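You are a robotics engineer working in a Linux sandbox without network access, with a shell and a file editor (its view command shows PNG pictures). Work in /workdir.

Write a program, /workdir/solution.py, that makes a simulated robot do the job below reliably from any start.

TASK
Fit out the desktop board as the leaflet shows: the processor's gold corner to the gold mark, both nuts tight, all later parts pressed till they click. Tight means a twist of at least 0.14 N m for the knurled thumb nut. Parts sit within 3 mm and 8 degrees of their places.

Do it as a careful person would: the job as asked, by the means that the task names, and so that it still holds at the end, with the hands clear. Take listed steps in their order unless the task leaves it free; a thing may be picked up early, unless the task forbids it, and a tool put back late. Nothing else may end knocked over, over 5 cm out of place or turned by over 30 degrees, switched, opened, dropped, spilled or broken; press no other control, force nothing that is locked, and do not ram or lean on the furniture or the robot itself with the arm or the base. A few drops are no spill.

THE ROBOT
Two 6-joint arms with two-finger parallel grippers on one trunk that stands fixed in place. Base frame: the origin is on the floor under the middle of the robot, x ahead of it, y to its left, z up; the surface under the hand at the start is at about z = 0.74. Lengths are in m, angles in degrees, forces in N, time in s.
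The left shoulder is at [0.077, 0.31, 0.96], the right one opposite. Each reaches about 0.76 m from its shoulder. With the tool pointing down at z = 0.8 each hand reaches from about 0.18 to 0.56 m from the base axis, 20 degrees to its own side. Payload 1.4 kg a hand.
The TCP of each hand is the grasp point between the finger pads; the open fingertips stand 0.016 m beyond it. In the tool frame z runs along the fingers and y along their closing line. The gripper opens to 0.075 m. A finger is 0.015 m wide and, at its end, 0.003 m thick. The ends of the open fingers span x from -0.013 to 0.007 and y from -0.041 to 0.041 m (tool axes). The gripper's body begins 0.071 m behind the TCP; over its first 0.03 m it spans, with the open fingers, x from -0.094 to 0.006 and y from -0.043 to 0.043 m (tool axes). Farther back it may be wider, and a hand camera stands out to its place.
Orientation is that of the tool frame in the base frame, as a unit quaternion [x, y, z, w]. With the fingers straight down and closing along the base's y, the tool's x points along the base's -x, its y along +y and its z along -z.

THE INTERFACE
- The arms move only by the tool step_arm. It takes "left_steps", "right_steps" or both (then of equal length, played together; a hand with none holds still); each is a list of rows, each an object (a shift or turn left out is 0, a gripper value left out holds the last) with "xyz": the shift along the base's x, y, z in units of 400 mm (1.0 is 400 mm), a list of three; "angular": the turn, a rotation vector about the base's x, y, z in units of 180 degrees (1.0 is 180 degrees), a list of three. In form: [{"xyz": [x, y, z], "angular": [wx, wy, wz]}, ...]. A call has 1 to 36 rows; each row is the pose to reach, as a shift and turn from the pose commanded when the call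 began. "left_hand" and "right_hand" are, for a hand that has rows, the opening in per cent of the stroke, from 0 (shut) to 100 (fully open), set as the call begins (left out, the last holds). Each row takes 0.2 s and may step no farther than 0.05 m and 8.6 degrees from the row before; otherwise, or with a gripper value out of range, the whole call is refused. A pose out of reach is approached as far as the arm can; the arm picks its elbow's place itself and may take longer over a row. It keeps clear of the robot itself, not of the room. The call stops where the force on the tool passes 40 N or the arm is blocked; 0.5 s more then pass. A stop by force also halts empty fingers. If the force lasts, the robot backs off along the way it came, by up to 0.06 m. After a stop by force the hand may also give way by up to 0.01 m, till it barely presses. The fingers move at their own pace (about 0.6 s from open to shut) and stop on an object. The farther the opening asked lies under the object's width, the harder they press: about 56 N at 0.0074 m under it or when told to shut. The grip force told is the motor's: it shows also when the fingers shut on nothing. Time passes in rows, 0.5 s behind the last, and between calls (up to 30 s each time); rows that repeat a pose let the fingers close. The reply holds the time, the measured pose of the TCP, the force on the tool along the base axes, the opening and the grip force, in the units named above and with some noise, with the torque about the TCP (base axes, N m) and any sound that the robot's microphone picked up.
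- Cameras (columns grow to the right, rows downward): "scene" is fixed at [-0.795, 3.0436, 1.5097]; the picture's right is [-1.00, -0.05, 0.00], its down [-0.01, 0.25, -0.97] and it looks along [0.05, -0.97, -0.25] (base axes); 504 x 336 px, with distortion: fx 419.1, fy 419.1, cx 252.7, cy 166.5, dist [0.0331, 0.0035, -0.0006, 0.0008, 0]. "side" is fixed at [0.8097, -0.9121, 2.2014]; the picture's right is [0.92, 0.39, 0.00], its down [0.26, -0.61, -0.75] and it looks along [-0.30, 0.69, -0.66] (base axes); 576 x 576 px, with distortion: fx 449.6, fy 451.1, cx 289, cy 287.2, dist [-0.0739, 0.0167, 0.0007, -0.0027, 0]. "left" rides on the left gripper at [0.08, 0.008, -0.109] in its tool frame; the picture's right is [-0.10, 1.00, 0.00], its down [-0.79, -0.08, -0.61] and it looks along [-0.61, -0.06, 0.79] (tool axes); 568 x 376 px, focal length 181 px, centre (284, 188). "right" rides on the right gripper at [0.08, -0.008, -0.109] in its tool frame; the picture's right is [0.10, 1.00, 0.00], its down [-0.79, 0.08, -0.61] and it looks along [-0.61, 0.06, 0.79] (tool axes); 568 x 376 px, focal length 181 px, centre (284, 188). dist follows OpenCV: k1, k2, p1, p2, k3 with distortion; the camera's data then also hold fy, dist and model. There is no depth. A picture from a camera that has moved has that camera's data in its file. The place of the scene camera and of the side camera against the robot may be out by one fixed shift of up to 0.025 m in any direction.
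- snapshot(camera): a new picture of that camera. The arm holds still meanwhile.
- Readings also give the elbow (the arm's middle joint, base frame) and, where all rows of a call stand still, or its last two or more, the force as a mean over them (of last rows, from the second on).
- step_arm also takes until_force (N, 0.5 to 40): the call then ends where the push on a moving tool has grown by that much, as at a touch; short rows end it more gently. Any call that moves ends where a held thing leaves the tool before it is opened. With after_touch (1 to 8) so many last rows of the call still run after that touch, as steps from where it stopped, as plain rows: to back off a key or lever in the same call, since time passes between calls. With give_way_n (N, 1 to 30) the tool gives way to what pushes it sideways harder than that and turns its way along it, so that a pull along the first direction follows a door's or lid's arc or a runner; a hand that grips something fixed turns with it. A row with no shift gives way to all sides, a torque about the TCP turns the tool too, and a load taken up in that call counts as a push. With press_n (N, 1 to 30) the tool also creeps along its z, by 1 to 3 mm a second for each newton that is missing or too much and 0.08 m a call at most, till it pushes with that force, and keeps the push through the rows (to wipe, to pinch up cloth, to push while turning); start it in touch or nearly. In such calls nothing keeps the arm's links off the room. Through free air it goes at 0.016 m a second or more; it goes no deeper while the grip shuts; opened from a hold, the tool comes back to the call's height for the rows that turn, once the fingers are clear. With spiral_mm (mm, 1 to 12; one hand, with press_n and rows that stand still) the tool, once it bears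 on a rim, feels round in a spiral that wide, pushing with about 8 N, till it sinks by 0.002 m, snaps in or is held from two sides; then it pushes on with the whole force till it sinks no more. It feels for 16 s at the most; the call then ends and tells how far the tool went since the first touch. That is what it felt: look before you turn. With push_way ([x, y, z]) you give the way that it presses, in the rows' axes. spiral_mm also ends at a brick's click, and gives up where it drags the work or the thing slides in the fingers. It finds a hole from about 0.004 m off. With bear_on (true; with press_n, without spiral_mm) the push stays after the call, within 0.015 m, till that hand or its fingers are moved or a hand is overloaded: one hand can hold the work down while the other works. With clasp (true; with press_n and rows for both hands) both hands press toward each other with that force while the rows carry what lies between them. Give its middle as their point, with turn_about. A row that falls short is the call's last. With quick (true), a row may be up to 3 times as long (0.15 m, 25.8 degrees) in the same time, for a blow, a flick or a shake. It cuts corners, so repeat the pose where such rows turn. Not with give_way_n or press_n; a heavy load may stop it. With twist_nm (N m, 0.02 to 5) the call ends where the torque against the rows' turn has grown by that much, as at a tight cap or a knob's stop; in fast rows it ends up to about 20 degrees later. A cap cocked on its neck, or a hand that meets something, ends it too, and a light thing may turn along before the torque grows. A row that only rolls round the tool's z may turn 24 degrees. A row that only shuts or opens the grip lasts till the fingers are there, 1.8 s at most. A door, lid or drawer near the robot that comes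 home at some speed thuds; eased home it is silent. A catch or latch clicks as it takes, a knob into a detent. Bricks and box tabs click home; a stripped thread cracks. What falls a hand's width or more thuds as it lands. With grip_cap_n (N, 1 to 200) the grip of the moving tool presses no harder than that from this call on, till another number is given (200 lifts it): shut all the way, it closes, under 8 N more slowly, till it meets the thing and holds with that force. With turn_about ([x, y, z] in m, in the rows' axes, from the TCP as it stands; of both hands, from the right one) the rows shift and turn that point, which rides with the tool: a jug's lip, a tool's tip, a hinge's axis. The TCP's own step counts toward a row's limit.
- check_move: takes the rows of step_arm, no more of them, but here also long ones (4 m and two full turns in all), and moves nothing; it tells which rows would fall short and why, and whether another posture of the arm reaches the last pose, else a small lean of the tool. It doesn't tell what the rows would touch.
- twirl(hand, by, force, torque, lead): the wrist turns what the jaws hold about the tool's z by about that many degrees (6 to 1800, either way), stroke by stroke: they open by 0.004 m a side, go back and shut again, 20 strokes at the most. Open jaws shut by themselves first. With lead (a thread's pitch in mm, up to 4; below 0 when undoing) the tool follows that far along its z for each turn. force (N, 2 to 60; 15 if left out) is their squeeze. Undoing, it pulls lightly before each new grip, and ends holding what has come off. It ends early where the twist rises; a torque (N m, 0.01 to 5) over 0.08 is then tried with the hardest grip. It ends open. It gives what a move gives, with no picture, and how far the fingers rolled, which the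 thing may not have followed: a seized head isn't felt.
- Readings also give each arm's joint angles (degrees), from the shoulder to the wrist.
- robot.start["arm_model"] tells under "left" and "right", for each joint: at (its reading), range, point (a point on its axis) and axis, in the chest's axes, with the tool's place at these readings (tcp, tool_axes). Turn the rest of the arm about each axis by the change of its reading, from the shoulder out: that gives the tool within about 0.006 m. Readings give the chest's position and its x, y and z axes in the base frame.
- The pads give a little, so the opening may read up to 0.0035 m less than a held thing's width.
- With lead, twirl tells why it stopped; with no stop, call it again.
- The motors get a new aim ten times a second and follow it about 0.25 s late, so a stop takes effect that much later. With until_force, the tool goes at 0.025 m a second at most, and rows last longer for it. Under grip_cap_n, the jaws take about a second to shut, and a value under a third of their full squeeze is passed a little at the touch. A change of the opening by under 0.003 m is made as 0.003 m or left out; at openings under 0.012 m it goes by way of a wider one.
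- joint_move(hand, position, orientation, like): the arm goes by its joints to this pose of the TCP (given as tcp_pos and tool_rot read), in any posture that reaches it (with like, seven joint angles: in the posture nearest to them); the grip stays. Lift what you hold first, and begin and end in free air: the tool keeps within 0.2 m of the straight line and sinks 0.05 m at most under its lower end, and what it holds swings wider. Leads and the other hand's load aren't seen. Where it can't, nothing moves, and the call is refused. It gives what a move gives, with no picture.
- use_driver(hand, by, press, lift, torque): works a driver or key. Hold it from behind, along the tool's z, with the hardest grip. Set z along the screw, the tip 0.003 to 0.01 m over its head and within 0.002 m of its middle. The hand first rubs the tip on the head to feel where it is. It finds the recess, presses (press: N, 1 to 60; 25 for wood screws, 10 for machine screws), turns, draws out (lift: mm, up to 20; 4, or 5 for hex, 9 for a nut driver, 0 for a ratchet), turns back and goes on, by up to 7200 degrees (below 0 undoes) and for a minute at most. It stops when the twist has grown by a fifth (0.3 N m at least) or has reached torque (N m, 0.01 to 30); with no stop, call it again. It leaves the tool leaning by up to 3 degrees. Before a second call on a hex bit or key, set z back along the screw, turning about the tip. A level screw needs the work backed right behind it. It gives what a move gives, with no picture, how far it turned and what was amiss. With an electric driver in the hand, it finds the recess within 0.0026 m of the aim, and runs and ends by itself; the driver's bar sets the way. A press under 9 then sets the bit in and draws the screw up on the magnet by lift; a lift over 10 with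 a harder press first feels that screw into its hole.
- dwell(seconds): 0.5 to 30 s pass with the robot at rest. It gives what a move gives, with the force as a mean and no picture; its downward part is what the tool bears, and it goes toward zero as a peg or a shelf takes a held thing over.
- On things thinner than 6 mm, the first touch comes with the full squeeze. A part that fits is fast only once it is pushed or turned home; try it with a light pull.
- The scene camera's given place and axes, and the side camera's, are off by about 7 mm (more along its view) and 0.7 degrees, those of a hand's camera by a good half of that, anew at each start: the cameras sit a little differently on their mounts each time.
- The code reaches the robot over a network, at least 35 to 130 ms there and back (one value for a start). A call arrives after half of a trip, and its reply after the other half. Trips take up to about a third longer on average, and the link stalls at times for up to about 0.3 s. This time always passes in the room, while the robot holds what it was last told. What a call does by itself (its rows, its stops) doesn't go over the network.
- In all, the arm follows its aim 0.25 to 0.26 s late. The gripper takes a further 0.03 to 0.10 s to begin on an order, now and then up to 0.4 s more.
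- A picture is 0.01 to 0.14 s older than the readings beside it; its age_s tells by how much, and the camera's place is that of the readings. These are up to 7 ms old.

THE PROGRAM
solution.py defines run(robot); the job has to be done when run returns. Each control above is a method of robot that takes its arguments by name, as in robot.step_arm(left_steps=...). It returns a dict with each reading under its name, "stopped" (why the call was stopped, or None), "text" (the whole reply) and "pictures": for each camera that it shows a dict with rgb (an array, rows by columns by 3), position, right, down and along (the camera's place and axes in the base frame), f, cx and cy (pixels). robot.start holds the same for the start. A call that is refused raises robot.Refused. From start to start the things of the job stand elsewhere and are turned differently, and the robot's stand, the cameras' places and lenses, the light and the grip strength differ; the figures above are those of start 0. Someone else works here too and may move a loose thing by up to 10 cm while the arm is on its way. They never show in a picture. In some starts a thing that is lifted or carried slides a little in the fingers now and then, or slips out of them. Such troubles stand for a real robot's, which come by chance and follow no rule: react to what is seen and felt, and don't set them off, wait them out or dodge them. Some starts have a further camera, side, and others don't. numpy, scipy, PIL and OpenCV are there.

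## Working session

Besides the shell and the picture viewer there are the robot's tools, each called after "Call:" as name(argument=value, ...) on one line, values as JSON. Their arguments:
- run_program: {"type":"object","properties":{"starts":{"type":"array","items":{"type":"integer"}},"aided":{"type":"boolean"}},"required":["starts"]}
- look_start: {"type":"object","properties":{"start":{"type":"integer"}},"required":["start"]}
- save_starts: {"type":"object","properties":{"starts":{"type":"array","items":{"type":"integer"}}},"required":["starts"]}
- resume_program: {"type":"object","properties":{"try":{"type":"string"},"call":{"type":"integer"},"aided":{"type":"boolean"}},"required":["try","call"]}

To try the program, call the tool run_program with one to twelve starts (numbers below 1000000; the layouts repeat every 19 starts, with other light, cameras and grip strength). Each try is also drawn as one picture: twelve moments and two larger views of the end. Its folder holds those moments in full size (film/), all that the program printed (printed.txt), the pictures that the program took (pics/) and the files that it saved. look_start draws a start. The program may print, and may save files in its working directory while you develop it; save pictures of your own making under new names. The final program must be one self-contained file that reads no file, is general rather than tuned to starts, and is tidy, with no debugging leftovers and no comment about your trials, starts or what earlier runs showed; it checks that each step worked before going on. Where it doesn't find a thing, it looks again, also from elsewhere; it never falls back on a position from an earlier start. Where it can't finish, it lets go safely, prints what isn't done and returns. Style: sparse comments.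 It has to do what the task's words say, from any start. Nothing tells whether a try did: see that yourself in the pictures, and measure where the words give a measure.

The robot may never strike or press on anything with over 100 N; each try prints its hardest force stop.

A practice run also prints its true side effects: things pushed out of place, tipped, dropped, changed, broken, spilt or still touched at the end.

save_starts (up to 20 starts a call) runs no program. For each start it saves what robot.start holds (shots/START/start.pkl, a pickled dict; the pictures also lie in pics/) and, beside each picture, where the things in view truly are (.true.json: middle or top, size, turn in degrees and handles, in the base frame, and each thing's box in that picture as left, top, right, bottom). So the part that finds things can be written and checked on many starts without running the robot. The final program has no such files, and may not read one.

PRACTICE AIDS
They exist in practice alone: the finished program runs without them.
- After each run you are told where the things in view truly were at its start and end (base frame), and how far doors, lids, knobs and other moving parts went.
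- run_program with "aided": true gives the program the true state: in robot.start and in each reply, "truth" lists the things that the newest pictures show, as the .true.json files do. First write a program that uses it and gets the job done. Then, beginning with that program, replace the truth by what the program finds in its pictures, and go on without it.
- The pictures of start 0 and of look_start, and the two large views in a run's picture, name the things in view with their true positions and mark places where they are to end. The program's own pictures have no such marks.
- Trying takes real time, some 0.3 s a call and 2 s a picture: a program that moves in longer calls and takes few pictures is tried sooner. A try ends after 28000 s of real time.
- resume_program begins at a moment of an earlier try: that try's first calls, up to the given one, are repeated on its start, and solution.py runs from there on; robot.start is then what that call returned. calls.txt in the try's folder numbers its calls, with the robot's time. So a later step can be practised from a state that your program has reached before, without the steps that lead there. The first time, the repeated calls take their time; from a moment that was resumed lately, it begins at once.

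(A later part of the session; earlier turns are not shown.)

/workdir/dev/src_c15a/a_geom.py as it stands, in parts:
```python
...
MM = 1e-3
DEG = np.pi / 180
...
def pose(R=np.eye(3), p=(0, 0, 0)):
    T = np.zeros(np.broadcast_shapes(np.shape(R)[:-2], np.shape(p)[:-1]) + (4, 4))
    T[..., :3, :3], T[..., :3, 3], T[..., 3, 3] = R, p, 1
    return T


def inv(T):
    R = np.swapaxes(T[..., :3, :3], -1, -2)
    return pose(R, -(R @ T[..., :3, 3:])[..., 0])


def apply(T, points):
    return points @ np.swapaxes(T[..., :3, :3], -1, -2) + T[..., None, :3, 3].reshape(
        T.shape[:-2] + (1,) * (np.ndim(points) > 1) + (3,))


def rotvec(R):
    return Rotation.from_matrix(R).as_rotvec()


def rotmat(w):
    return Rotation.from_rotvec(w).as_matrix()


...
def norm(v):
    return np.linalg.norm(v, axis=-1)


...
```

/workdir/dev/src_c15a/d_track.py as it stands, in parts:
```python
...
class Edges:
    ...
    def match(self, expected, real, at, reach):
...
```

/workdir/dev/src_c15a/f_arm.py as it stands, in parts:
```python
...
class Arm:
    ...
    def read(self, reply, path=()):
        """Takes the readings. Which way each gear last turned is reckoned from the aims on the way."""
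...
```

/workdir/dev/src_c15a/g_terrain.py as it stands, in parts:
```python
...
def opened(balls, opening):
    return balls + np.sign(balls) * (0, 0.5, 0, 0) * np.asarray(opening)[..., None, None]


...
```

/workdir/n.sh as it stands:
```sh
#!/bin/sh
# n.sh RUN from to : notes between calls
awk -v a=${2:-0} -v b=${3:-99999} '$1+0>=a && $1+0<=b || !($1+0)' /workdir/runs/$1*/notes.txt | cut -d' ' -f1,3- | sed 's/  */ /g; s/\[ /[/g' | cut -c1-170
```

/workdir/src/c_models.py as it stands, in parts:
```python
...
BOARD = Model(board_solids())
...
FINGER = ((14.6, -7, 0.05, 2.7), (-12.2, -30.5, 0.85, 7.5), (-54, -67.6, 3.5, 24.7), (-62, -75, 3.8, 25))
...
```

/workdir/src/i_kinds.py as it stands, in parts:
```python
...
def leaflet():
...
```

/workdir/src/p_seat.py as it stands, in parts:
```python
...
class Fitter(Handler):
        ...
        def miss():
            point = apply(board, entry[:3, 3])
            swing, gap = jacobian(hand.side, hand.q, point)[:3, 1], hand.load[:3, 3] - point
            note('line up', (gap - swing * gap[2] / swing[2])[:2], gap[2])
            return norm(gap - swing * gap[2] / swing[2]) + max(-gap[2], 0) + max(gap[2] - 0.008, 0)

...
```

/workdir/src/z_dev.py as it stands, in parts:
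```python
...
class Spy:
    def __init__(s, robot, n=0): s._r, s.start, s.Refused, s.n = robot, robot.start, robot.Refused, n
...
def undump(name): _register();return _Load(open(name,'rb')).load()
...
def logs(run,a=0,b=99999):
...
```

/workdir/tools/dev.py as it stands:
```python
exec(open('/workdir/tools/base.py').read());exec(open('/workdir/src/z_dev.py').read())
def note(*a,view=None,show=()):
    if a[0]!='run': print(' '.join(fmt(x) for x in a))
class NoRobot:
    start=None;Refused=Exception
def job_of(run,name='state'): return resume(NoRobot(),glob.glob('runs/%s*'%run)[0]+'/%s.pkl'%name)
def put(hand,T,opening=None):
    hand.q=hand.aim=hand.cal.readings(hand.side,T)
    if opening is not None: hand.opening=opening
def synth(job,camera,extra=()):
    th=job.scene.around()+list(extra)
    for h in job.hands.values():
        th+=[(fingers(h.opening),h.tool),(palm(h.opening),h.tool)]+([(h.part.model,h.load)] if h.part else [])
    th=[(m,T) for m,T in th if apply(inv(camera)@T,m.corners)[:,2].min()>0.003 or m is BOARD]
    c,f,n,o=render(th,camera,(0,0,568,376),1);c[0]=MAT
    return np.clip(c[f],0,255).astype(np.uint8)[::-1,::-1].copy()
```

Call:
run_program(starts=[57,58,60])

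```text
start 57: the program ran to its end; ended at 225 s after 95 calls; force stops 0; side effects: none; picture: runs/040_start57/film.png
truly, at the start (base frame, m): desktop processor middle [0.407, -0.19, 0.756], turned -89.0 degrees; socket frame middle [0.417, -0.317, 0.757], turned -89.0 degrees; finned cooler middle [0.392, -0.056, 0.757], turned -97.0 degrees; knurled thumb nut middle [0.735, -0.017, 0.752], turned -45.0 degrees; knurled thumb nut middle [0.62, -0.183, 0.752], turned -167.0 degrees; cooler fan middle [0.595, -0.271, 0.747], turned 56.0 degrees; red memory stick middle [0.435, 0.401, 0.763], turned -91.0 degrees; red memory stick middle [0.435, 0.355, 0.763], turned -91.0 degrees; stick drive middle [0.488, -0.204, 0.755], turned -89.0 degrees; drive heat sink middle [0.493, -0.314, 0.758], turned -89.0 degrees; long heat sink middle [0.702, -0.185, 0.747], turned 73.0 degrees; long heat sink middle [0.376, 0.062, 0.747], turned 50.0 degrees; square heat sink middle [0.712, 0.308, 0.747], turned 173.0 degrees; twin fan video card middle [0.647, 0.318, 0.781], turned -91.0 degrees; fast network card middle [0.44, 0.233, 0.75], turned -141.0 degrees; wireless module middle [0.422, 0.147, 0.747], turned 1.0 degrees
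truly, at the end (base frame, m): desktop processor middle [0.407, -0.19, 0.756], turned -89.0 degrees; socket frame middle [0.417, -0.317, 0.757], turned -89.0 degrees; finned cooler middle [0.392, -0.056, 0.757], turned -97.0 degrees; knurled thumb nut middle [0.735, -0.017, 0.752], turned -45.0 degrees; knurled thumb nut middle [0.62, -0.183, 0.752], turned -167.0 degrees; cooler fan middle [0.595, -0.271, 0.747], turned 56.0 degrees; red memory stick middle [0.435, 0.401, 0.763], turned -91.0 degrees; red memory stick middle [0.435, 0.355, 0.763], turned -91.0 degrees; stick drive middle [0.488, -0.204, 0.755], turned -89.0 degrees; drive heat sink middle [0.493, -0.314, 0.758], turned -89.0 degrees; long heat sink middle [0.702, -0.185, 0.747], turned 73.0 degrees; long heat sink middle [0.376, 0.062, 0.747], turned 50.0 degrees; square heat sink middle [0.712, 0.308, 0.747], turned 173.0 degrees; clock cell middle [0.587, 0.236, 0.755], turned -91.0 degrees; twin fan video card middle [0.647, 0.318, 0.781], turned -91.0 degrees; fast network card middle [0.44, 0.233, 0.75], turned -141.0 degrees

start 58: the program ran to its end; ended at 245 s after 108 calls; force stops 0; side effects: none; picture: runs/040_start58/film.png
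truly, at the start (base frame, m): desktop processor middle [0.404, -0.282, 0.756], turned -93.0 degrees; socket frame middle [0.404, -0.409, 0.757], turned -93.0 degrees; finned cooler middle [0.572, -0.335, 0.757], turned -87.0 degrees; knurled thumb nut middle [0.698, -0.263, 0.752], turned -160.0 degrees; knurled thumb nut middle [0.363, -0.155, 0.752], turned -63.0 degrees; cooler fan middle [0.742, -0.361, 0.747], turned 123.0 degrees; red memory stick middle [0.428, 0.293, 0.763], turned -93.0 degrees; red memory stick middle [0.425, 0.248, 0.763], turned -93.0 degrees; stick drive middle [0.483, -0.302, 0.755], turned -93.0 degrees; drive heat sink middle [0.48, -0.412, 0.758], turned -93.0 degrees; long heat sink middle [0.585, -0.241, 0.747], turned 30.0 degrees; long heat sink middle [0.362, -0.002, 0.747], turned -30.0 degrees; square heat sink middle [0.573, 0.325, 0.75], turned 84.0 degrees; twin fan video card middle [0.635, 0.201, 0.781], turned -93.0 degrees; fast network card middle [0.443, 0.335, 0.747], turned -175.0 degrees; wireless module middle [0.353, -0.077, 0.744], turned -29.0 degrees
truly, at the end (base frame, m): desktop processor middle [0.404, -0.282, 0.756], turned -93.0 degrees; socket frame middle [0.404, -0.409, 0.757], turned -93.0 degrees; finned cooler middle [0.572, -0.335, 0.757], turned -87.0 degrees; knurled thumb nut middle [0.698, -0.263, 0.752], turned -160.0 degrees; knurled thumb nut middle [0.363, -0.155, 0.752], turned -63.0 degrees; cooler fan middle [0.742, -0.361, 0.747], turned 123.0 degrees; red memory stick middle [0.428, 0.293, 0.763], turned -93.0 degrees; red memory stick middle [0.425, 0.248, 0.763], turned -93.0 degrees; stick drive middle [0.483, -0.302, 0.755], turned -93.0 degrees; drive heat sink middle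 [0.48, -0.412, 0.758], turned -93.0 degrees; long heat sink middle [0.585, -0.241, 0.747], turned 30.0 degrees; long heat sink middle [0.362, -0.002, 0.747], turned -30.0 degrees; square heat sink middle [0.573, 0.325, 0.75], turned 84.0 degrees; clock cell middle [0.572, 0.123, 0.755], turned -93.0 degrees; twin fan video card middle [0.635, 0.201, 0.781], turned -93.0 degrees; fast network card middle [0.443, 0.335, 0.747], turned -175.0 degrees

start 60: the program ran to its end; ended at 238 s after 106 calls; force stops 0; side effects: none; picture: runs/040_start60/film.png
truly, at the start (base frame, m): desktop processor middle [0.337, -0.31, 0.756], turned -89.0 degrees; socket frame middle [0.346, -0.437, 0.757], turned -89.0 degrees; finned cooler middle [0.541, -0.313, 0.757], turned -93.0 degrees; knurled thumb nut middle [0.713, -0.474, 0.752], turned -158.0 degrees; knurled thumb nut middle [0.613, -0.233, 0.752], turned 138.0 degrees; cooler fan middle [0.683, -0.307, 0.747], turned -86.0 degrees; red memory stick middle [0.386, 0.301, 0.763], turned -91.0 degrees; red memory stick middle [0.385, 0.255, 0.763], turned -91.0 degrees; stick drive middle [0.417, -0.325, 0.755], turned -89.0 degrees; drive heat sink middle [0.422, -0.435, 0.758], turned -89.0 degrees; long heat sink middle [0.519, -0.443, 0.747], turned 168.0 degrees; long heat sink middle [0.336, -0.034, 0.747], turned 72.0 degrees; square heat sink middle [0.651, 0.3, 0.747], turned 95.0 degrees; twin fan video card middle [0.597, 0.219, 0.781], turned -91.0 degrees; fast network card middle [0.326, 0.056, 0.745], turned -162.0 degrees; wireless module middle [0.462, 0.12, 0.749], turned -34.0 degrees
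truly, at the end (base frame, m): desktop processor middle [0.337, -0.31, 0.756], turned -89.0 degrees; socket frame middle [0.346, -0.437, 0.757], turned -89.0 degrees; finned cooler middle [0.541, -0.313, 0.757], turned -93.0 degrees; knurled thumb nut middle [0.613, -0.233, 0.752], turned 138.0 degrees; cooler fan middle [0.683, -0.307, 0.747], turned -86.0 degrees; red memory stick middle [0.386, 0.301, 0.763], turned -91.0 degrees; red memory stick middle [0.386, 0.255, 0.763], turned -91.0 degrees; drive heat sink middle [0.422, -0.435, 0.758], turned -89.0 degrees; long heat sink middle [0.336, -0.034, 0.747], turned 72.0 degrees; square heat sink middle [0.651, 0.3, 0.747], turned 95.0 degrees; clock cell middle [0.538, 0.137, 0.755], turned -91.0 degrees; twin fan video card middle [0.609, 0.219, 0.782], turned -91.0 degrees; fast network card middle [0.326, 0.056, 0.745], turned -162.0 degrees; wireless module middle [0.462, 0.12, 0.749], turned -34.0 degrees; chip holder middle [0.375, -0.378, 0.746], turned -89.0 degrees; desktop board leaflet middle [0.785, -0.003, 0.873], turned -97.0 degrees
```

```bash
cd /workdir && grep -h TOUCH runs/040*/notes.txt | cut -d' ' -f4- ; grep -h '!!' runs/040*/notes.txt | cut -c1-200 | head
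```

```text
40 0 0 5 0.54 tilt [-0.63 -0.   -0.77] 0.66 [2.4 0.5 7.1]
40 0 0 12 -1.11 tilt [-0.63  0.01 -0.77] 0.35 [-3.1 -1.3 16.7]
25 90 0 5 -0.10 tilt [-0.    0.41 -0.91] 0.71 [ 0.2 -0.6  5.9]
25 90 0 12 -0.15 tilt [-0.01  0.42 -0.91] 0.72 [ 0.6 -0.4 15.6]
30 0 30.0mm 5 0.60 tilt [-0.5  -0.   -0.87] 0.72 [-1.1 -1.   6.5]
30 0 30.0mm 12 0.45 tilt [-0.5  -0.   -0.87] 0.72 [ 2.4  0.6 14.6]
20 0 0 5 0.85 tilt [-0.34 -0.01 -0.94] 0.77 [ 0.3 -1.4  5.9]
20 0 0 12 0.78 tilt [-0.34 -0.01 -0.94] 0.77 [ 1.8  0.3 14.1]
40 0 0 5 0.60 tilt [-0.64 -0.   -0.77] 0.72 [-0.6  0.1  6.8]
40 0 0 12 0.60 tilt [-0.64 -0.01 -0.77] 0.69 [-2.6 -1.6 18.1]
25 90 0 5 0.18 tilt [-0.    0.42 -0.91] 0.67 [-2.8 -1.6  5.5]
25 90 0 12 0.17 tilt [-0.01  0.42 -0.91] 0.71 [-2.7 -1.6 16.2]
30 0 30.0mm 5 0.75 tilt [-0.49  0.   -0.87] 0.77 [ 1.7 -1.   5.9]
30 0 30.0mm 12 0.66 tilt [-0.5   0.   -0.87] 0.78 [-2.8  0.  14.8]
20 0 0 5 0.97 tilt [-0.33 -0.   -0.94] 0.74 [4.  1.1 6.2]
20 0 0 12 1.00 tilt [-0.33 -0.   -0.94] 0.75 [ 1.6  0.8 13.6]
40 0 0 5 0.97 tilt [-0.64  0.   -0.77] 0.67 [0.9 0.8 7.2]
40 0 0 12 0.86 tilt [-0.64  0.   -0.77] 0.66 [-4.7 -2.7 17.6]
25 90 0 5 0.33 tilt [-0.    0.42 -0.91] 0.70 [ 0.4 -0.6  6.8]
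25 90 0 12 0.37 tilt [-0.    0.42 -0.91] 0.68 [-4.4 -0.9 17.3]
30 0 30.0mm 5 0.87 tilt [-0.5   0.   -0.87] 0.74 [-3.  -1.3  5.2]
30 0 30.0mm 12 0.88 tilt [-0.5   0.   -0.87] 0.74 [-1.7  0.2 16.2]
```

```bash
cd /workdir && cat tools/pk.py; cat tools/sum.py | head -40; python3 tools/sum.py 039 | head -0; for s in 58 73; do grep -n "=====" runs/039_start$s/notes.txt | head -3; done; sed -n '/^def processor/,/^FINGER/p' src/c_models.py
```

```text
# pk.py RUN from to : pecks in short
import sys,glob,re
run=glob.glob('/workdir/runs/%s*'%sys.argv[1])[0];a,b=int(sys.argv[2]),int(sys.argv[3]);most=int(sys.argv[4]) if len(sys.argv)>4 else 5;k=0;ih=''
c=lambda t:re.sub(r' +',' ',t).replace('[ ','[').replace(' ]',']').replace('. ',' ').replace('.]',']').replace('mm','')
for l in open(run+'/notes.txt'):
    m=re.match(r'(\d+) \d+s (.*)',l)
    if not m or not a<=int(m[1])<=b: continue
    t=c(m[2])
    if t.startswith('in hand'): ih=t[8:]
    if t.startswith(('pick','hand over')): print(m[1],t[:170]);k=0
    if t.startswith('peck'):
        k+=1
        if k<=most: print(' ',m[1],re.sub(r'^peck \[[^]]*\] ','',t).rsplit(' [',1)[0],'ih',ih)
# sum.py RUNPREFIX [part-prefix]: one line per part
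import sys,glob,re
tab={}
for run in sorted(glob.glob('/workdir/runs/%s*'%sys.argv[1])):
    s=run.split('start')[1];cur=None
    for l in open(run+'/notes.txt'):
        m=re.match(r'(\d+) \d+s (.*)',l)
        if not m: continue
        n,t=int(m[1]),m[2]
        if t.startswith('====='): cur=[s,n,'',n];tab.setdefault(t[6:-2],[]).append(cur);continue
        if cur is None: continue
        cur[3]=n
        for k,c in(('pick ','P'),('shut ','s'),('hand over','H'),('peck','k'),('lay down','L'),('SLIP','<SLIP>'),('STUCK','!'),('FAILED',' FAIL'),('pressed','p'),('refind','r'),('stock','S'),('plan inf','i'),('DROPPED','<DROP>'),('pad ','d'),('no click','n')):
            if t.startswith(k): cur[2]+=c
        if t.startswith('!!') and('blocked' in t or 'passed its limit' in t) and 'torque' not in t: cur[2]+='#'
        if 'thud' in t: cur[2]+='T'
for k,v in tab.items():
    if len(sys.argv)>2 and not k.startswith(sys.argv[2]): continue
    print(k+':',' | '.join('%s@%d+%d %s'%(s,a,b-a,re.sub(r'(.)\1{2,}',lambda m:m[1]+str(len(m[0])),e)) for s,a,e,b in v))
31:62 164s ===== processor 0
305:278 470s ===== socket frame 0
351:311 523s ===== cooler 0
23:41 114s ===== processor 0
266:239 468s ===== socket frame 0
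323:278 538s ===== cooler 0
def processor():
    return [box(40, 40, (0, 3), (55, 80, 62)), box(36.8, 36.8, (3, 7), (175, 176, 177)),
            prism([(-17, 17), (-5, 17), (-17, 5)], 2, (3, 7.03), GOLD, False)]


def socket_frame():
    return [box((s * 23.5, s * 37), 58, (0, 8), RED) for s in (1, -1)] + [
        box(47, (s * 23.5, s * 29), (0, 8), RED) for s in (1, -1)]


def cooler():
    solids = [box(58, 58, (7.6, 30), STEEL), box(12.7, 116, (4, 7), GREY), box(38, 38, (0, 7.6), BLACK)]
    for y in (-58, 58):
        solids += [disc((0, y), 16, (4, 7), GREY), disc((0, y), 5.6, (4, 7.03), (40, 60, 80), hard=False)]
    return solids + rim((0, 0), (58.4, 58.4), 1.8, (27, 33.5), (70, 72, 76), 30)


def nut():
    return [disc((0, 0), 19.6, (6.8, 24), BLACK, sides=16), disc((0, 0), 13.5, (0, 6.8), BLACK),
            disc((0, 0), 4.6, (0, 24.03), (15, 15, 15), hard=False)]


def fan():
    return [box(58, 58, (0, 14.7), BLACK), disc((0, 0), 55, (0, 14.72), (38, 38, 38), 2, False, 20),
            disc((0, 0), 18, (0, 14.8), (230, 160, 110), 2, False, 16)] + [
        disc((x, y), 4, (0, 15), SILVER, 2, False, 8) for x in (-24.5, 24.5) for y in (-24.5, 24.5)]


def square_sink():
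    places = np.linspace(-16.4, 16.4, 7)
    return [box(36, 36, (0, 4), np.multiply(GOLD, 0.5))] + [
        box(3.2, 3.2, (4, 15), np.multiply(GOLD, 0.8), (x, y)) for x in places for y in places]


def long_sink_outline():
    return [box(14, 56, (0, 9.7), GREY), box(14, 56, (9.7, 24), np.multiply(GREY, 0.7))]


def long_sink():
    return [box(14, 56, (0, 9.7), GREY)] + [box(14, 1.1, (9.7, 24), GREY, (0, y)) for y in np.linspace(-27.45, 27.45, 14)]


def cell():
    return [disc((0, 10), 20, 3.2, SILVER, axis=0, sides=20)]


def drive():
    return [box(22, 80, (0, 2), (40, 90, 55)), box(21, (35, 40), (0, 2.05), GOLD, hard=False),
            box(18.3, (-36.4, 32.2), (2, 3.5), (215, 215, 215)), box((5.4, 9.15), (-36.4, 32.2), (2, 3.53), (40, 80, 150), hard=False)]


def drive_sink():
    return [box(22, 80, (0, 11), (42, 66, 116))]


def memory():
    return [box(133, 7, (4.4, 34), RED), box((31, 62), 7.4, (29, 34.2), (200, 200, 200), hard=False),
            box((-66, 8), 2, (0, 4.4), GOLD), box((10, 66), 2, (0, 4.4), GOLD)]


def module(width, length, top, tongue, colour):
    return [box(width, length, (5, top), colour), box(2.2, tongue, (0, 5), GOLD)]


def wireless():
    return module(9, 30, 32, 22, SILVER) + [disc((0, y), 4, (32, 35), GOLD, sides=8) for y in (-8, 8)]


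def start_button():
    return module(12.5, 20, 20, 14, (210, 170, 30)) + [disc((0, 0), 11, (20, 22), BLACK)]


def security():
    return module(8, 18, 24, 14, (110, 70, 150))


def buzzer():
    return [disc((0, 0), 12, (0, 16), BLACK, sides=16), disc((0, 0), 2.5, (0, 16.1), SILVER, 2, False, 8)]


def network_card():
    return [box(2, (-46, 22), (5, 48), GREEN), box(2, (-13, -7.4), (0, 5), GOLD), box(2, (-4.2, 13), (0, 5), GOLD),
            box((-15, 1), (-47, -45.8), (4.5, 54), SILVER), box((-15, -1), (-45.8, -30), (6, 20), SILVER),
            box((-13, -1), (-3, 15), (8, 26), BLACK)]


def video_card():
    solids = [box(2, (-65.5, 80.4), (5, 66.5), (60, 64, 64)), box((-15.5, -1), (-56, 74.5), (6.5, 63.3), BLACK),
              box((-16, 1), (-66.6, -65.4), (4.5, 70), SILVER), box((-12.3, -3.5), (-49, 68.5), (30, 63.6), (95, 180, 120), hard=False),
              box(2, (-42.4, -26), (0, 5), GOLD), box(2, (-22.5, 42.4), (0, 5), GOLD)]
    return solids + [disc((y, 34), 16, (-15.7, -2), (75, 125, 85), 0, False) for y in (-22.5, 43.5)]


FINGER = ((14.6, -7, 0.05, 2.7), (-12.2, -30.5, 0.85, 7.5), (-54, -67.6, 3.5, 24.7), (-62, -75, 3.8, 25))Exception ignored on flushing sys.stdout:
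BrokenPipeError: [Errno 32] Broken pipe
```

```bash
cd /workdir && cat > tools/pecks.py <<'E'
# pecks.py RUNPREFIX : geometry at pecks
exec(open('/workdir/tools/dev.py').read())
import sys
K={k.name:k for st in leaflet() for k in st}
def dense():
    z,b,i,o=np.array(((15.6,-7,.05,2),)+FINGER[1:])[::-1].T;P=[]
    for l in np.r_[15.6:-30:-1]:
        for x in np.linspace(np.interp(l,z,b),5.5,8):
            for y in(np.interp(l,z,i),np.interp(l,z,o)): P+=[(x,s*y,l,0) for s in(1,-1)]
    return np.array(P)*MM
D=dense()
def gap(P,solids):
    d=np.array([(P@s.normals.T-s.offsets).max(1) for s in solids]);k=np.unravel_index(d.argmin(),d.shape);return d.min(),k
HS=[s for s in BOARD.solids if s.hard]
for run in sorted(glob.glob('runs/%s*'%sys.argv[1])):
    L=[re.match(r'(\d+) \d+s (.*)',l) for l in open(run+'/notes.txt')];L=[(int(m[1]),m[2]) for m in L if m]
    S=logs(run[5:])[0];cur=None;n=0
    for i,(c,t) in enumerate(L):
        if t.startswith('====='): name=t[6:-2];idx=int(t[-1]);n=0
        if t.startswith('pick'): n=0
        if not t.startswith('peck') or not any(name.startswith(a) for a in sys.argv[2:]): continue
        n+=1
        sh=[s for s in S if s[0]==c and s[1]=='in hand']
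        if not sh or n>4: continue
        v=sh[0][2];T=sh[0][3][0][1];nums=[np.array(x.split(),float) for x in re.findall(r'\[([^]]*)\]',t)];miss=nums[1]
        seat=K[name].seats[idx];tool=v['tool']
        # part pose in board frame
        R=rotmat(miss[3:]*DEG);best=None
        B=job_board=undump(run+'/after_survey.pkl').scene.board if cur!=run else B;cur=run
        tw=min(K[name].twins,key=lambda w:norm(rotvec((R@(B@seat@w)[:3,:3]).T@T[:3,:3])))
        Tb=pose(R@(B@seat@tw)[:3,:3],(B@seat)[:3,3]+miss[:3]*MM);Lc=inv(B)@Tb@inv(T)@tool
        P=apply(Lc,opened(D,v['opening'])[:,:3]);d,(si,pi)=gap(P,HS)
        nxt=[x for _,x in L[i+1:i+4]]
        ok=not any(x.startswith('line up') for x in nxt[:2])
        print(run[-2:],name[:6],c,'IN ' if ok else '-- ',miss.round(1),'fing %.1f'%(d*1e3),(P[pi]*1e3-seat[:3,3]*1e3*(1,1,0)).round(0),'tz',Lc[:3,2].round(1))
E
python3 tools/pecks.py 039 proc drive long 2>&1 | sed 's/  */ /g; s/\[ /[/g; s/\. / /g; s/\.\]/]/g' | cut -c1-130
```

```text
57 proces 103 IN [2.3 -0.6 -1.7 0.3 1.2 -2.6] fing -1.1 [-19 2 1] tz [0 0.6 -0.8]
57 proces 172 IN [0.2 -0.1 0.1 -0.1 -0.2 0 ] fing -0.6 [-20 -3 2] tz [0 0.4 -0.9]
57 long h 808 IN [2.2 0.8 1 0.6 -0.4 0.2] fing 6.5 [-5 -30 10] tz [0.4 0 -0.9]
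57 long h 854 IN [0.4 0.9 -0.6 4.2 0.8 -1.1] fing 7.0 [9 5 14] tz [-0 -0.1 -1 ]
57 drive 1128 IN [1.8 5.7 -0.4 0.5 -0.1 -0.2] fing 3.2 [-11 4 5] tz [0 0.8 -0.6]
57 drive 1156 -- [1.2 2.9 -0.1 0.6 0.1 -3 ] fing 3.4 [12 1 5] tz [0 0.8 -0.6]
57 drive 1183 IN [-0.5 -6.4 -0.4 1.9 0.4 -0.9] fing 2.6 [12 -2 5] tz [-0 0.8 -0.6]
57 drive 1214 IN [0.3 -2.6 -0.3 1.8 0.9 -1.9] fing 3.2 [12 3 5] tz [0 0.8 -0.7]
57 drive 1259 -- [3.1 0.6 0.9 0 -0.7 0.5] fing 4.4 [-11 -13 13] tz [-0 0.4 -0.9]
57 drive 1286 IN [-11.4 -3.5 2.9 5.6 4.1 0.7] fing 7.0 [4 -22 16] tz [-0.1 0.5 -0.9]
57 drive 1313 IN [2.1 4.2 2.9 5.1 -0.1 0.5] fing 5.1 [16 -12 14] tz [-0 0.5 -0.9]
58 proces 87 -- [0.3 0.6 2.5 0.6 -0.2 0.9] fing -0.3 [-20 -4 3] tz [0 0.2 -1 ]
58 proces 101 -- [-0.2 1 2.2 0 -0.1 -0.1] fing -0.4 [19 -4 3] tz [-0 0.2 -1 ]
58 proces 118 -- [0.5 0.3 2.2 1.1 -0.2 1.1] fing -0.3 [19 -5 3] tz [-0 0.2 -1 ]
58 proces 128 -- [-0.2 0.7 2.2 -0.4 -0.4 -0 ] fing -0.3 [19 -5 3] tz [0 0.2 -1 ]
58 long h 973 -- [-0.5 0.3 3 -0.2 -1.3 0.3] fing 10.1 [-9 29 14] tz [0.3 -0 -0.9]
58 long h 985 -- [1 -0.9 5 0.1 -0.8 -0.3] fing 11.6 [1 26 18] tz [0.3 -0 -0.9]
58 long h 998 -- [1.1 -0.8 5.4 0.1 -0.4 0.5] fing 11.6 [2 -31 18] tz [0.3 0 -0.9]
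58 long h 1014 -- [-0.7 0.4 2.6 -0.6 -1 0.4] fing 9.5 [-9 29 13] tz [0.3 -0 -0.9]
58 long h 1178 IN [1.1 -0.6 0.2 -0.6 -0.3 -1 ] fing 9.0 [4 29 16] tz [0.4 -0 -0.9]
58 drive 1430 IN [-0.7 -1.9 -0.9 -2.3 0.7 -0.8] fing 1.0 [-11 -4 3] tz [0 0.7 -0.7]
59 proces 94 IN [0.3 0.2 0.3 -0.4 0.3 0.1] fing -0.0 [-20 -6 3] tz [0 0.3 -1 ]
59 long h 617 IN [2.2 -0 1.2 1.6 -1 2.2] fing -0.9 [5 -29 2] tz [0.5 0.1 -0.8]
59 long h 694 IN [0.3 1.7 0.2 2.2 -0.3 0.6] fing 4.1 [9 6 11] tz [0 -0.2 -1 ]
59 drive 844 -- [-0.2 -1.6 3.7 -0.2 0.3 0.6] fing 3.8 [12 -2 6] tz [-0 0.3 -1 ]
59 drive 861 -- [0.2 -1.3 3.5 -0.5 -0.5 0.1] fing 5.0 [-13 -2 7] tz [0 0.3 -1 ]
59 drive 872 -- [-0 -1 3.1 -0.2 0.1 0.2] fing 5.2 [12 -2 7] tz [-0 0.3 -1 ]
59 drive 886 IN [-0.1 2.1 2.6 -0.5 -0.2 -0.1] fing 4.4 [13 13 13] tz [0 0.3 -1 ]
60 proces 86 IN [0.3 0.5 0.1 0.3 1.1 -0.1] fing -0.0 [-19 -5 3] tz [0 0.2 -1 ]
60 long h 708 -- [0.4 -0.4 1.5 0.8 -0.5 -0 ] fing 13.2 [0 -30 20] tz [0.9 0 -0.5]
60 long h 733 -- [1.6 0.3 2.1 1 -1.8 0.4] fing 14.9 [1 -29 22] tz [0.9 0 -0.5]
60 long h 755 -- [-0.2 -0.2 1.4 0.8 -0.8 -0.3] fing 13.1 [-0 -29 20] tz [0.9 0 -0.5]
60 long h 783 IN [-0.4 -0.3 1 0.6 0 1 ] fing 13.4 [-1 -29 20] tz [0.9 0 -0.5]
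60 long h 835 -- [3.1 1 7.8 -0.2 -0.7 0.1] fing 6.6 [10 -2 13] tz [0 0.1 -1 ]
60 long h 845 -- [2.3 0.6 7.6 -0.1 -0.8 -0.2] fing 6.5 [9 -2 13] tz [0 0.1 -1 ]
60 long h 855 -- [2.9 0.9 7.8 -0.3 -0.5 0.3] fing 6.6 [10 -2 13] tz [0 0.1 -1 ]
60 long h 865 -- [0.2 1.3 4.4 0.3 -0.2 -0.1] fing 4.0 [9 -2 10] tz [0 0.1 -1 ]
60 drive 1165 IN [0 0.5 1.5 -0.6 -0.1 -0.4] fing 3.7 [13 -6 6] tz [-0 0 -1]
64 proces 88 IN [0.6 0.9 0.1 0.5 0 0.2] fing -0.2 [19 -4 3] tz [-0 0.2 -1 ]
64 long h 715 -- [1.3 0.8 4.7 0.4 0.1 0.5] fing 8.2 [6 -29 15] tz [0.2 0 -1 ]
64 long h 728 -- [-0 -0.1 2.3 -0.4 0.4 0.6] fing 6.6 [7 -30 13] tz [0.2 0 -1 ]
64 long h 750 -- [2.4 0.7 4.7 0.6 0.4 -0.1] fing 7.9 [5 -29 15] tz [0.2 0 -1 ]
64 long h 763 -- [0.2 0.1 1.9 -0.2 0.7 0.9] fing 6.6 [7 -30 13] tz [0.2 0 -1 ]
64 long h 870 -- [1.5 3.9 -1.7 1.4 -0.7 -0.8] fing 6.9 [10 5 14] tz [0 -0.5 -0.9]
64 long h 884 -- [1.8 5.5 -0.7 1.1 -1.5 -0.9] fing 6.8 [8 6 14] tz [0 -0.5 -0.9]
64 long h 913 -- [1.4 6 1.2 1.1 0.7 0.3] fing 9.1 [10 8 16] tz [-0 -0.5 -0.9]
64 long h 942 -- [-0.4 3.6 0.1 1.3 -0 0.5] fing 8.7 [9 7 15] tz [-0 -0.5 -0.9]
64 drive 1207 -- [1.2 1.1 4.3 1.7 -0.1 0.3] fing 2.3 [13 -4 4] tz [-0 0.1 -1 ]
64 drive 1218 -- [0 -1.2 6.4 -2.9 -0.4 0.6] fing 3.1 [12 -6 5] tz [-0 0 -1]
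64 drive 1235 -- [2 0.5 4 1 -0.1 0 ] fing 2.9 [12 -4 5] tz [-0 0.1 -1 ]
64 drive 1246 -- [-1 0.7 5.7 1.1 -0.4 -1.1] fing 3.2 [11 -5 5] tz [-0 0.1 -1 ]
66 proces 64 IN [-0 -0.5 1.7 -0.8 0.3 -0.2] fing -0.6 [-20 4 2] tz [0 -0.3 -1 ]
66 long h 674 IN [-0.1 -0.9 0.8 -0.8 0.4 -0.1] fing 7.2 [9 4 14] tz [-0 -0.2 -1 ]
66 long h 757 -- [-0.2 0.6 2.5 -0.1 0.2 0.7] fing 6.5 [8 -8 13] tz [-0 0.2 -1 ]
66 long h 776 IN [0.4 -1 -0.7 -1.4 0.1 0 ] fing 5.9 [8 -8 13] tz [-0 0.1 -1 ]
66 drive 1070 IN [-0.4 0.3 1.4 1.1 0.2 -0.1] fing 4.4 [12 7 6] tz [-0 -0.1 -1 ]
67 proces 91 IN [0.4 0.3 0.2 1.9 -1.2 0.2] fing 0.1 [-20 -7 3] tz [0 0 -1]
69 proces 77 IN [-0.4 -0.1 0.6 2.6 0.4 -0.7] fing 0.2 [-20 -7 3] tz [0 0 -1]
69 long h 546 -- [-3.2 0.8 3 0.5 -0.3 0.2] fing 4.6 [-5 30 8] tz [0.3 -0 -0.9]
69 long h 569 IN [-1 -1.2 0.4 -0.3 0.2 -0 ] fing 0.8 [-2 27 4] tz [0.4 -0 -0.9]
70 proces 93 IN [-0.5 0.2 2.2 -1.1 0.1 -0.3] fing -0.9 [18 7 2] tz [0 -0.1 -1 ]
70 long h 793 IN [0.2 -0.8 0.8 -0 0.8 0.1] fing 7.0 [9 4 14] tz [-0 -0.4 -0.9]
70 long h 858 IN [-1.5 -1 -2.5 -1.1 -0.1 -0.7] fing -4.4 [18 -57 21] tz [-0 0.4 -0.9]
70 drive 1261 IN [0.3 0.5 0.9 -0.4 -0.3 0.3] fing 1.9 [-12 -5 4] tz [0 0.3 -1 ]
71 proces 109 IN [0.3 -1 2.4 -1.8 0.5 -0.2] fing -0.2 [19 3 3] tz [-0 -0.3 -1 ]
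71 long h 501 IN [-0.3 -0.1 -0.1 -0 -0 0.2] fing 3.0 [10 -4 9] tz [-0 0.1 -1 ]
71 long h 577 IN [0.3 0 -0.1 -0.2 -0 -0 ] fing 3.2 [9 -7 9] tz [-0 0.1 -1 ]
71 drive 939 -- [-1.3 6.2 2.5 2.3 1.2 0.7] fing 1.3 [11 -4 3] tz [-0 0 -1]
71 drive 955 IN [0 0 0.6 -0.3 0.6 -0.1] fing 6.5 [14 -11 16] tz [-0 -0 -1]
73 proces 72 -- [1.4 1 5.5 -0.8 -0.1 1.5] fing -0.4 [-18 2 3] tz [0 -0.6 -0.8]
73 proces 86 -- [-0.3 -1.5 5.2 -0.5 0.2 0.4] fing -0.5 [-20 -1 2] tz [0 -0.6 -0.8]
73 proces 102 -- [2.6 0.5 5.7 -0.2 -0.7 0.1] fing -0.3 [-19 2 3] tz [0 -0.6 -0.8]
73 proces 115 -- [-0.9 -1.1 4.4 0 -0.9 -0.2] fing -0.4 [18 2 3] tz [0 -0.6 -0.8]
73 proces 234 IN [0.2 -0 -0.7 -1.2 0.1 0.2] fing -0.6 [19 5 2] tz [-0 -0.3 -1 ]
73 long h 750 IN [0.5 0.4 1.8 0.9 0.4 0.1] fing 4.7 [-4 -30 8] tz [0.8 0 -0.7]
73 long h 818 IN [-0.4 -0.6 -0.5 -0.5 0.2 0.5] fing 5.2 [8 -5 12] tz [-0 0.2 -1 ]
73 drive 1297 IN [-0.5 -1.5 2.5 2.4 -0.2 -0.7] fing 1.3 [12 -3 3] tz [-0 0.8 -0.6]
73 drive 1333 -- [1.2 1.1 2.7 2.5 0.3 -1.4] fing 2.0 [13 -1 4] tz [0 0.8 -0.6]
73 drive 1349 -- [1.3 1.7 2.8 2.5 0.1 -1.3] fing 2.0 [-11 -1 4] tz [0 0.8 -0.6]
73 drive 1369 -- [-0.7 2.4 -1.6 1.9 -0.3 -1 ] fing -0.9 [10 -0 1] tz [0 0.8 -0.6]
```

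```bash
cd /workdir && python3 - <<'E'
s=open('tools/pecks.py').read()
s=s.replace("np.r_[15.6:-30:-1]","np.r_[15.6:-62:-1]").replace("5.5,8)","5.5,14)")
s=s.replace("d,(si,pi)=gap(P,HS)","order=[k for st in leaflet() for k in st];prev=[Solid2(s,S_) for k in order[:[k.name for k in order].index(name)] for S_ in k.seats for s in k.body];d,(si,pi)=gap(P,HS+prev);pl=opened(D,0)[pi,:3]*1e3")
s=s.replace("HS=[","class Solid2:\n    def __init__(s,a,T): s.normals=a.normals;s.offsets=a.offsets+a.normals@T[:3,3]\nHS=[")
s=s.replace("'tz',Lc[:3,2].round(1))","'tz',Lc[:3,2].round(1),'tx',Lc[:3,0].round(1),'at',pl.round(0))")
open('tools/pecks.py','w').write(s)
E
python3 tools/pecks.py 039 long 'drive h' 2>&1 | sed 's/  */ /g; s/\[ /[/g; s/\. / /g; s/\.\]/]/g; s/long h //' | grep -E '^(58|60|64|57) '| cut -c1-140; tools/pk.py 2>/dev/null; ./n.sh 039_start73 41 72 | cut -c1-170 | head -30
```

```text
57 808 IN [2.2 0.8 1 0.6 -0.4 0.2] fing 6.5 [-5 -30 10] tz [0.4 0 -0.9] tx [-0.9 -0 -0.4] at [6 -2 16]
57 854 IN [0.4 0.9 -0.6 4.2 0.8 -1.1] fing 7.0 [9 5 14] tz [-0 -0.1 -1 ] tx [0 1 -0.1] at [6 2 16]
57 drive 1128 IN [1.8 5.7 -0.4 0.5 -0.1 -0.2] fing -0.3 [-9 4 5] tz [0 0.8 -0.6] tx [-0 -0.6 -0.8] at [6 0 16]
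57 drive 1156 -- [1.2 2.9 -0.1 0.6 0.1 -3 ] fing 1.3 [10 1 5] tz [0 0.8 -0.6] tx [-0 -0.6 -0.8] at [6 -0 16]
57 drive 1183 IN [-0.5 -6.4 -0.4 1.9 0.4 -0.9] fing 0.5 [10 -2 5] tz [-0 0.8 -0.6] tx [-0 -0.6 -0.8] at [6 -0 16]
57 drive 1214 IN [0.3 -2.6 -0.3 1.8 0.9 -1.9] fing 0.9 [10 3 5] tz [0 0.8 -0.7] tx [-0 -0.7 -0.8] at [6 -0 16]
57 drive 1259 -- [3.1 0.6 0.9 0 -0.7 0.5] fing 3.9 [-10 -5 9] tz [-0 0.4 -0.9] tx [-0 0.9 0.4] at [-7 -2 16]
57 drive 1286 IN [-11.4 -3.5 2.9 5.6 4.1 0.7] fing 1.6 [-29 -27 45] tz [-0.1 0.5 -0.9] tx [0 0.9 0.5] at [-8 -11 -20]
57 drive 1313 IN [2.1 4.2 2.9 5.1 -0.1 0.5] fing 4.7 [13 -3 10] tz [-0 0.5 -0.9] tx [-0 0.9 0.5] at [-7 0 16]
58 973 -- [-0.5 0.3 3 -0.2 -1.3 0.3] fing 10.1 [-9 29 14] tz [0.3 -0 -0.9] tx [-0.9 -0 -0.3] at [6 2 16]
58 985 -- [1 -0.9 5 0.1 -0.8 -0.3] fing 10.6 [22 -31 65] tz [0.3 -0 -0.9] tx [-0.9 0 -0.3] at [-39 -1 -21]
58 998 -- [1.1 -0.8 5.4 0.1 -0.4 0.5] fing 9.4 [23 -40 64] tz [0.3 0 -0.9] tx [-0.9 -0 -0.3] at [-38 -11 -20]
58 1014 -- [-0.7 0.4 2.6 -0.6 -1 0.4] fing 9.5 [-9 29 13] tz [0.3 -0 -0.9] tx [-0.9 -0 -0.3] at [6 2 16]
58 1178 IN [1.1 -0.6 0.2 -0.6 -0.3 -1 ] fing 8.3 [24 38 63] tz [0.4 -0 -0.9] tx [-0.9 0 -0.4] at [-37 10 -19]
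58 drive 1430 IN [-0.7 -1.9 -0.9 -2.3 0.7 -0.8] fing -0.1 [10 -4 4] tz [0 0.7 -0.7] tx [0 -0.7 -0.7] at [6 -0 16]
60 708 -- [0.4 -0.4 1.5 0.8 -0.5 -0 ] fing 13.2 [0 -30 20] tz [0.9 0 -0.5] tx [-0.5 0 -0.9] at [6 -2 16]
60 733 -- [1.6 0.3 2.1 1 -1.8 0.4] fing 14.9 [1 -29 22] tz [0.9 0 -0.5] tx [-0.5 -0 -0.9] at [6 -2 16]
60 755 -- [-0.2 -0.2 1.4 0.8 -0.8 -0.3] fing 13.1 [-0 -29 20] tz [0.9 0 -0.5] tx [-0.5 0 -0.9] at [6 -2 16]
60 783 IN [-0.4 -0.3 1 0.6 0 1 ] fing 13.4 [-1 -29 20] tz [0.9 0 -0.5] tx [-0.5 0 -0.9] at [6 -2 16]
60 835 -- [3.1 1 7.8 -0.2 -0.7 0.1] fing 6.6 [10 -2 13] tz [0 0.1 -1 ] tx [-0 -1 -0.1] at [6 -0 16]
60 845 -- [2.3 0.6 7.6 -0.1 -0.8 -0.2] fing 6.5 [9 -2 13] tz [0 0.1 -1 ] tx [-0 -1 -0.1] at [6 -0 16]
60 855 -- [2.9 0.9 7.8 -0.3 -0.5 0.3] fing 6.6 [10 -2 13] tz [0 0.1 -1 ] tx [0 -1 -0.1] at [6 -0 16]
60 865 -- [0.2 1.3 4.4 0.3 -0.2 -0.1] fing 4.0 [9 -2 10] tz [0 0.1 -1 ] tx [-0 -1 -0.1] at [6 -2 16]
60 drive 1165 IN [0 0.5 1.5 -0.6 -0.1 -0.4] fing 1.1 [-10 7 6] tz [-0 0 -1] tx [0 1 0] at [6 -0 16]
64 715 -- [1.3 0.8 4.7 0.4 0.1 0.5] fing 0.4 [32 -38 54] tz [0.2 0 -1 ] tx [-1 -0 -0.2] at [-36 -10 -18]
64 728 -- [-0 -0.1 2.3 -0.4 0.4 0.6] fing 0.6 [31 -39 54] tz [0.2 0 -1 ] tx [-1 -0 -0.2] at [-38 -11 -20]
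64 750 -- [2.4 0.7 4.7 0.6 0.4 -0.1] fing -0.6 [33 -38 54] tz [0.2 0 -1 ] tx [-1 -0 -0.2] at [-36 -10 -18]
64 763 -- [0.2 0.1 1.9 -0.2 0.7 0.9] fing 0.4 [32 -39 54] tz [0.2 0 -1 ] tx [-1 -0 -0.2] at [-38 -11 -20]
64 870 -- [1.5 3.9 -1.7 1.4 -0.7 -0.8] fing 6.2 [26 31 60] tz [0 -0.5 -0.9] tx [-0 0.9 -0.5] at [6 18 -37]
64 884 -- [1.8 5.5 -0.7 1.1 -1.5 -0.9] fing 6.5 [26 31 60] tz [0 -0.5 -0.9] tx [-0 0.9 -0.5] at [6 18 -37]
64 913 -- [1.4 6 1.2 1.1 0.7 0.3] fing 5.2 [27 32 60] tz [-0 -0.5 -0.9] tx [-0 0.9 -0.5] at [6 17 -35]
64 942 -- [-0.4 3.6 0.1 1.3 -0 0.5] fing 6.9 [25 31 61] tz [-0 -0.5 -0.9] tx [-0 0.9 -0.5] at [6 17 -36]
64 drive 1207 -- [1.2 1.1 4.3 1.7 -0.1 0.3] fing 0.4 [11 -4 4] tz [-0 0.1 -1 ] tx [0 1 0.1] at [-7 0 16]
64 drive 1218 -- [0 -1.2 6.4 -2.9 -0.4 0.6] fing 0.9 [10 -6 5] tz [-0 0 -1] tx [0 1 0] at [-7 0 16]
64 drive 1235 -- [2 0.5 4 1 -0.1 0 ] fing 0.1 [-9 -4 6] tz [-0 0.1 -1 ] tx [-0 1 0.1] at [-7 -0 16]
64 drive 1246 -- [-1 0.7 5.7 1.1 -0.4 -1.1] fing -0.0 [9 -5 5] tz [-0 0.1 -1 ] tx [0 1 0.1] at [-7 0 16]
41 board 0.82 359 [-0.3 0.1 0.2 0.2 0. -0.2]
41 stock cooler(638,-205)0.85 thumb (705,-77)0.57 thumb (460,-120)0.53 fan(722,-347)0.64 square(573,388)0.88 long h(532,-307)0.83 long h(406,271)0.79 securi(361,-13)0.73 
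41 saved after_survey cpu 32 rss 323
41 ===== processor 0
43 board 0.77 337 [0.8 -0.4 -0.5 -0. 0.2 0. ]
43 examine processor ((1.03 0.91 1)) at[365 -218 755] z[0.01 0. 1. ] y[-0.01 1. -0. ]
43 plan 1.91 False
43 pick processor left at[365 -210 769] z[0. -0.64 -0.77] y[1. 0.01 -0.01] 40.0mm 56.0mm 11.1mm
46 board 0.00 0 [0. 0. 0. 0. 0. 0.]
46 again 0.89/0.47/1.0 [5.9 -1.1 -0. 0.2 -0.8 0.5]
47 arrive [1. -0.4 0.9]mm
48 shut 38.8mm [40.]mm 60
50 in hand 0.96/0.89/1.0 [-2.7 0.2 -1.2 0. -1.7 0. ]
50 next [4.69] 4.69 False
51 watch at[509 -134 845] z[0.05 0.01 -1. ] y[0.45 0.89 0.03]
53 board 0.49 211 [-0.2 -2. 1.6 0. -0.4 -0.3]
53 board 0.49 211 [-0.2 -2. 1.6 0. -0.4 -0.3]
54 board 0.82 357 [0.2 0.1 -0.1 -0.1 -0.1 0. ]
54 in hand 0.86/0.76/1.0 [0.1 -0.1 -4.3 0.5 0.2 -0.4]
54 in hand 0.86/0.76/1.0 [0.1 -0.1 -4.3 0.5 0.2 -0.4]
56 in hand 0.81/0.88/1.0 [-3. 0. -0.2 0. -1.1 -0. ]
56 next [4.57] 4.57 False
58 watch at[506 -138 849] z[0.05 0.01 -1. ] y[0.45 0.89 0.03]
60 board 0.51 221 [0.8 -0.1 1.2 0.2 -0.3 -0.1]
60 board 0.51 221 [0.8 -0.1 1.2 0.2 -0.3 -0.1]
61 board 0.82 358 [-0. 0.6 -0.1 -0.1 -0.1 0.1]
61 in hand 0.90/0.85/1.0 [-0.9 0. -3.1 0.9 -0.6 -0.2]
61 in hand 0.90/0.85/1.0 [-0.9 0. -3.1 0.9 -0.6 -0.2]
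62 line up [-0.7 0.2]mm 3.3mm
63 board 0.49 215 [-0. -1.4 1.6 0. -0.5 -0.3]
```

```bash
cd /workdir && cat tools/shots.py; python3 tools/shots.py 039_start60 2 4 835 && cp v/a.png v/b.png; python3 tools/shots.py 039_start64 2 4 884; python3 -c "
import cv2,numpy as np
a,b=cv2.imread('v/b.png'),cv2.imread('v/a.png');w=max(a.shape[1],b.shape[1]);p=lambda x:np.pad(x,((0,0),(0,w-x.shape[1]),(0,0)));cv2.imwrite('v/a.png',np.vstack([p(a),p(b)]));print(a.shape,b.shape)"
```

```text
# usage: shots.py RUN cols zoom call[r|f]...   draws noted views with their fitted models
import sys
exec(open('/workdir/tools/base.py').read());exec(open('/workdir/src/z_dev.py').read())
run=glob.glob('runs/%s*'%sys.argv[1])[0];SH,LG,RU=logs(os.path.basename(run));K={k.name:k for s in leaflet() for k in s}
cols,k=int(sys.argv[2]),float(sys.argv[3]);ims=[];lab=[]
for a in sys.argv[4:]:
    raw=a.endswith('r');full=a.endswith('f');n=int(a.rstrip('rf'))
    for c,name,v,show in SH:
        if c==n:
            th=[(K[m[0]].model if m else BOARD,T) for m,T in show]
            if full or not th: fr=(0,0,568,376);z=1
            else:
                px=project(v['camera'],apply(th[0][1],th[0][0].middle));h=int(210/k);u,w=int(np.clip(px[0],h,568-h)),int(np.clip(px[1],h,376-h));fr=(u-h,w-h,u+h,w+h);z=int(k)
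            ims.append(outline(v['pixels'] if v['pixels'].ndim==3 else cv2.imdecode(v['pixels'],1),[] if raw else th[:1],v['camera'],fr,z));lab.append('%d %s'%(c,name))
sheet(ims,cols,'v/a.png',1,lab)
(416, 832, 3) (416, 832, 3)
```

View /workdir/v/a.png

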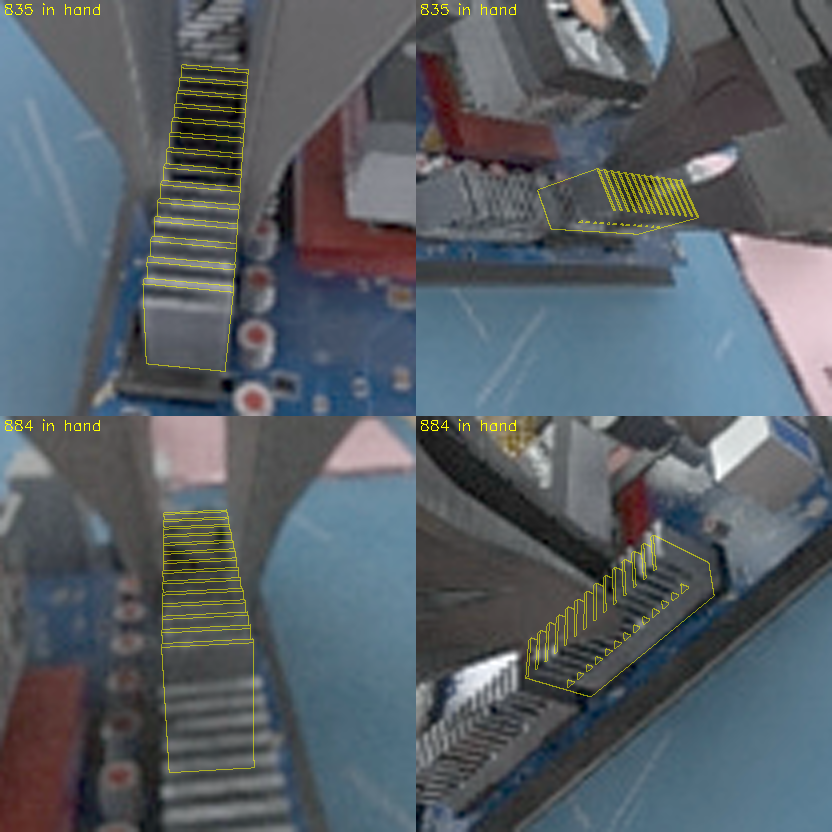

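```bash
cd /workdir && python3 tools/sum.py 039 fan; ./n.sh 039_start60 818 836 | cut -c1-150; python3 tools/shots.py 039_start60 2 4 835f
```

```text
fan: 57@644+37 Psk | 58@651+51 iPsk | 59@467+50 iPsk | 60@458+35 Psk | 64@386+217 Psknknknknknknkn FAILL | 66@491+64 iPsk | 69@389+35 Psk | 70@544+58 PPsk | 71@303+33 Psk | 73@610+58 Psknp
818 board 0.80 348 [3.2 1. -0. 0.1 -0.3 0.1]
818 in hand 0.45/0.85/0.9 [0.8 -0.2 3.5 0.5 3.7 0.4]
818 in hand 0.45/0.85/0.9 [0.8 -0.2 3.5 0.5 3.7 0.4]
819 line up [-0.4 -0.2]mm 2.6mm
820 board 0.77 334 [0.7 0.7 0.5 -0.1 -0.1 0.1]
821 board 0.79 342 [3.1 0.8 -0. 0.2 -0.4 0.1]
821 in hand 0.59/0.86/1.0! [3.3 -0.1 -2.7 -0.4 8.6 -0.6]
821 in hand 0.59/0.86/1.0! [3.3 -0.1 -2.7 -0.4 8.6 -0.6]
821 line up [-3.1 -4.8]mm 8.9mm
822 line up [-1.1 0.3]mm 4.0mm
823 board 0.72 311 [0.5 0.6 0.3 -0.1 -0.1 0. ]
824 board 0.78 339 [2.9 0.6 -0.3 0.2 -0.4 0. ]
824 in hand 0.58/0.90/1.0 [0.1 -0.1 -0.5 -0.1 -0.1 0.3]
824 in hand 0.58/0.90/1.0 [0.1 -0.1 -0.5 -0.1 -0.1 0.3]
824 line up [-0.9 -0.1]mm 4.6mm
825 line up [-0.5 -0.9]mm 4.9mm
826 board 0.76 329 [0.7 0.7 0.6 -0.1 -0.2 0.1]
827 board 0.75 328 [2.7 0.6 -0.2 0.2 -0.3 0.1]
827 in hand 0.58/0.89/1.0 [0.2 0. -0.6 -0.2 -0.1 0.2]
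827 in hand 0.58/0.89/1.0 [0.2 0. -0.6 -0.2 -0.1 0.2]
827 line up [-0.8 -0.9]mm 4.8mm
828 line up [0.7 -0.1]mm 5.3mm
829 board 0.78 338 [0.4 0.9 0.3 -0.1 -0.1 0.2]
830 board 0.79 342 [2.8 0.7 -0.1 0.2 -0.3 0.1]
830 in hand 0.57/0.90/1.0 [0.3 0.1 -0.7 -0.3 0. 0.2]
830 in hand 0.57/0.90/1.0 [0.3 0.1 -0.7 -0.3 0. 0.2]
830 line up [0.7 -0.4]mm 5.5mm
834 board 0.77 333 [0.1 -1. -1.1 -0.1 0.2 -0.1]
835 board 0.82 357 [3. 0.8 -0.3 0.3 -0.4 0.1]
835 in hand 0.61/0.90/1.0 [0.3 0.2 -0.7 -0.4 -0. 0.1]
835 in hand 0.61/0.90/1.0 [0.3 0.2 -0.7 -0.4 -0. 0.1]
835 peck [0. 0. 0.]mm 9.1mm [3.1 1. 7.8 -0.2 -0.7 0.1] [2.4 2.7 13.3]
```

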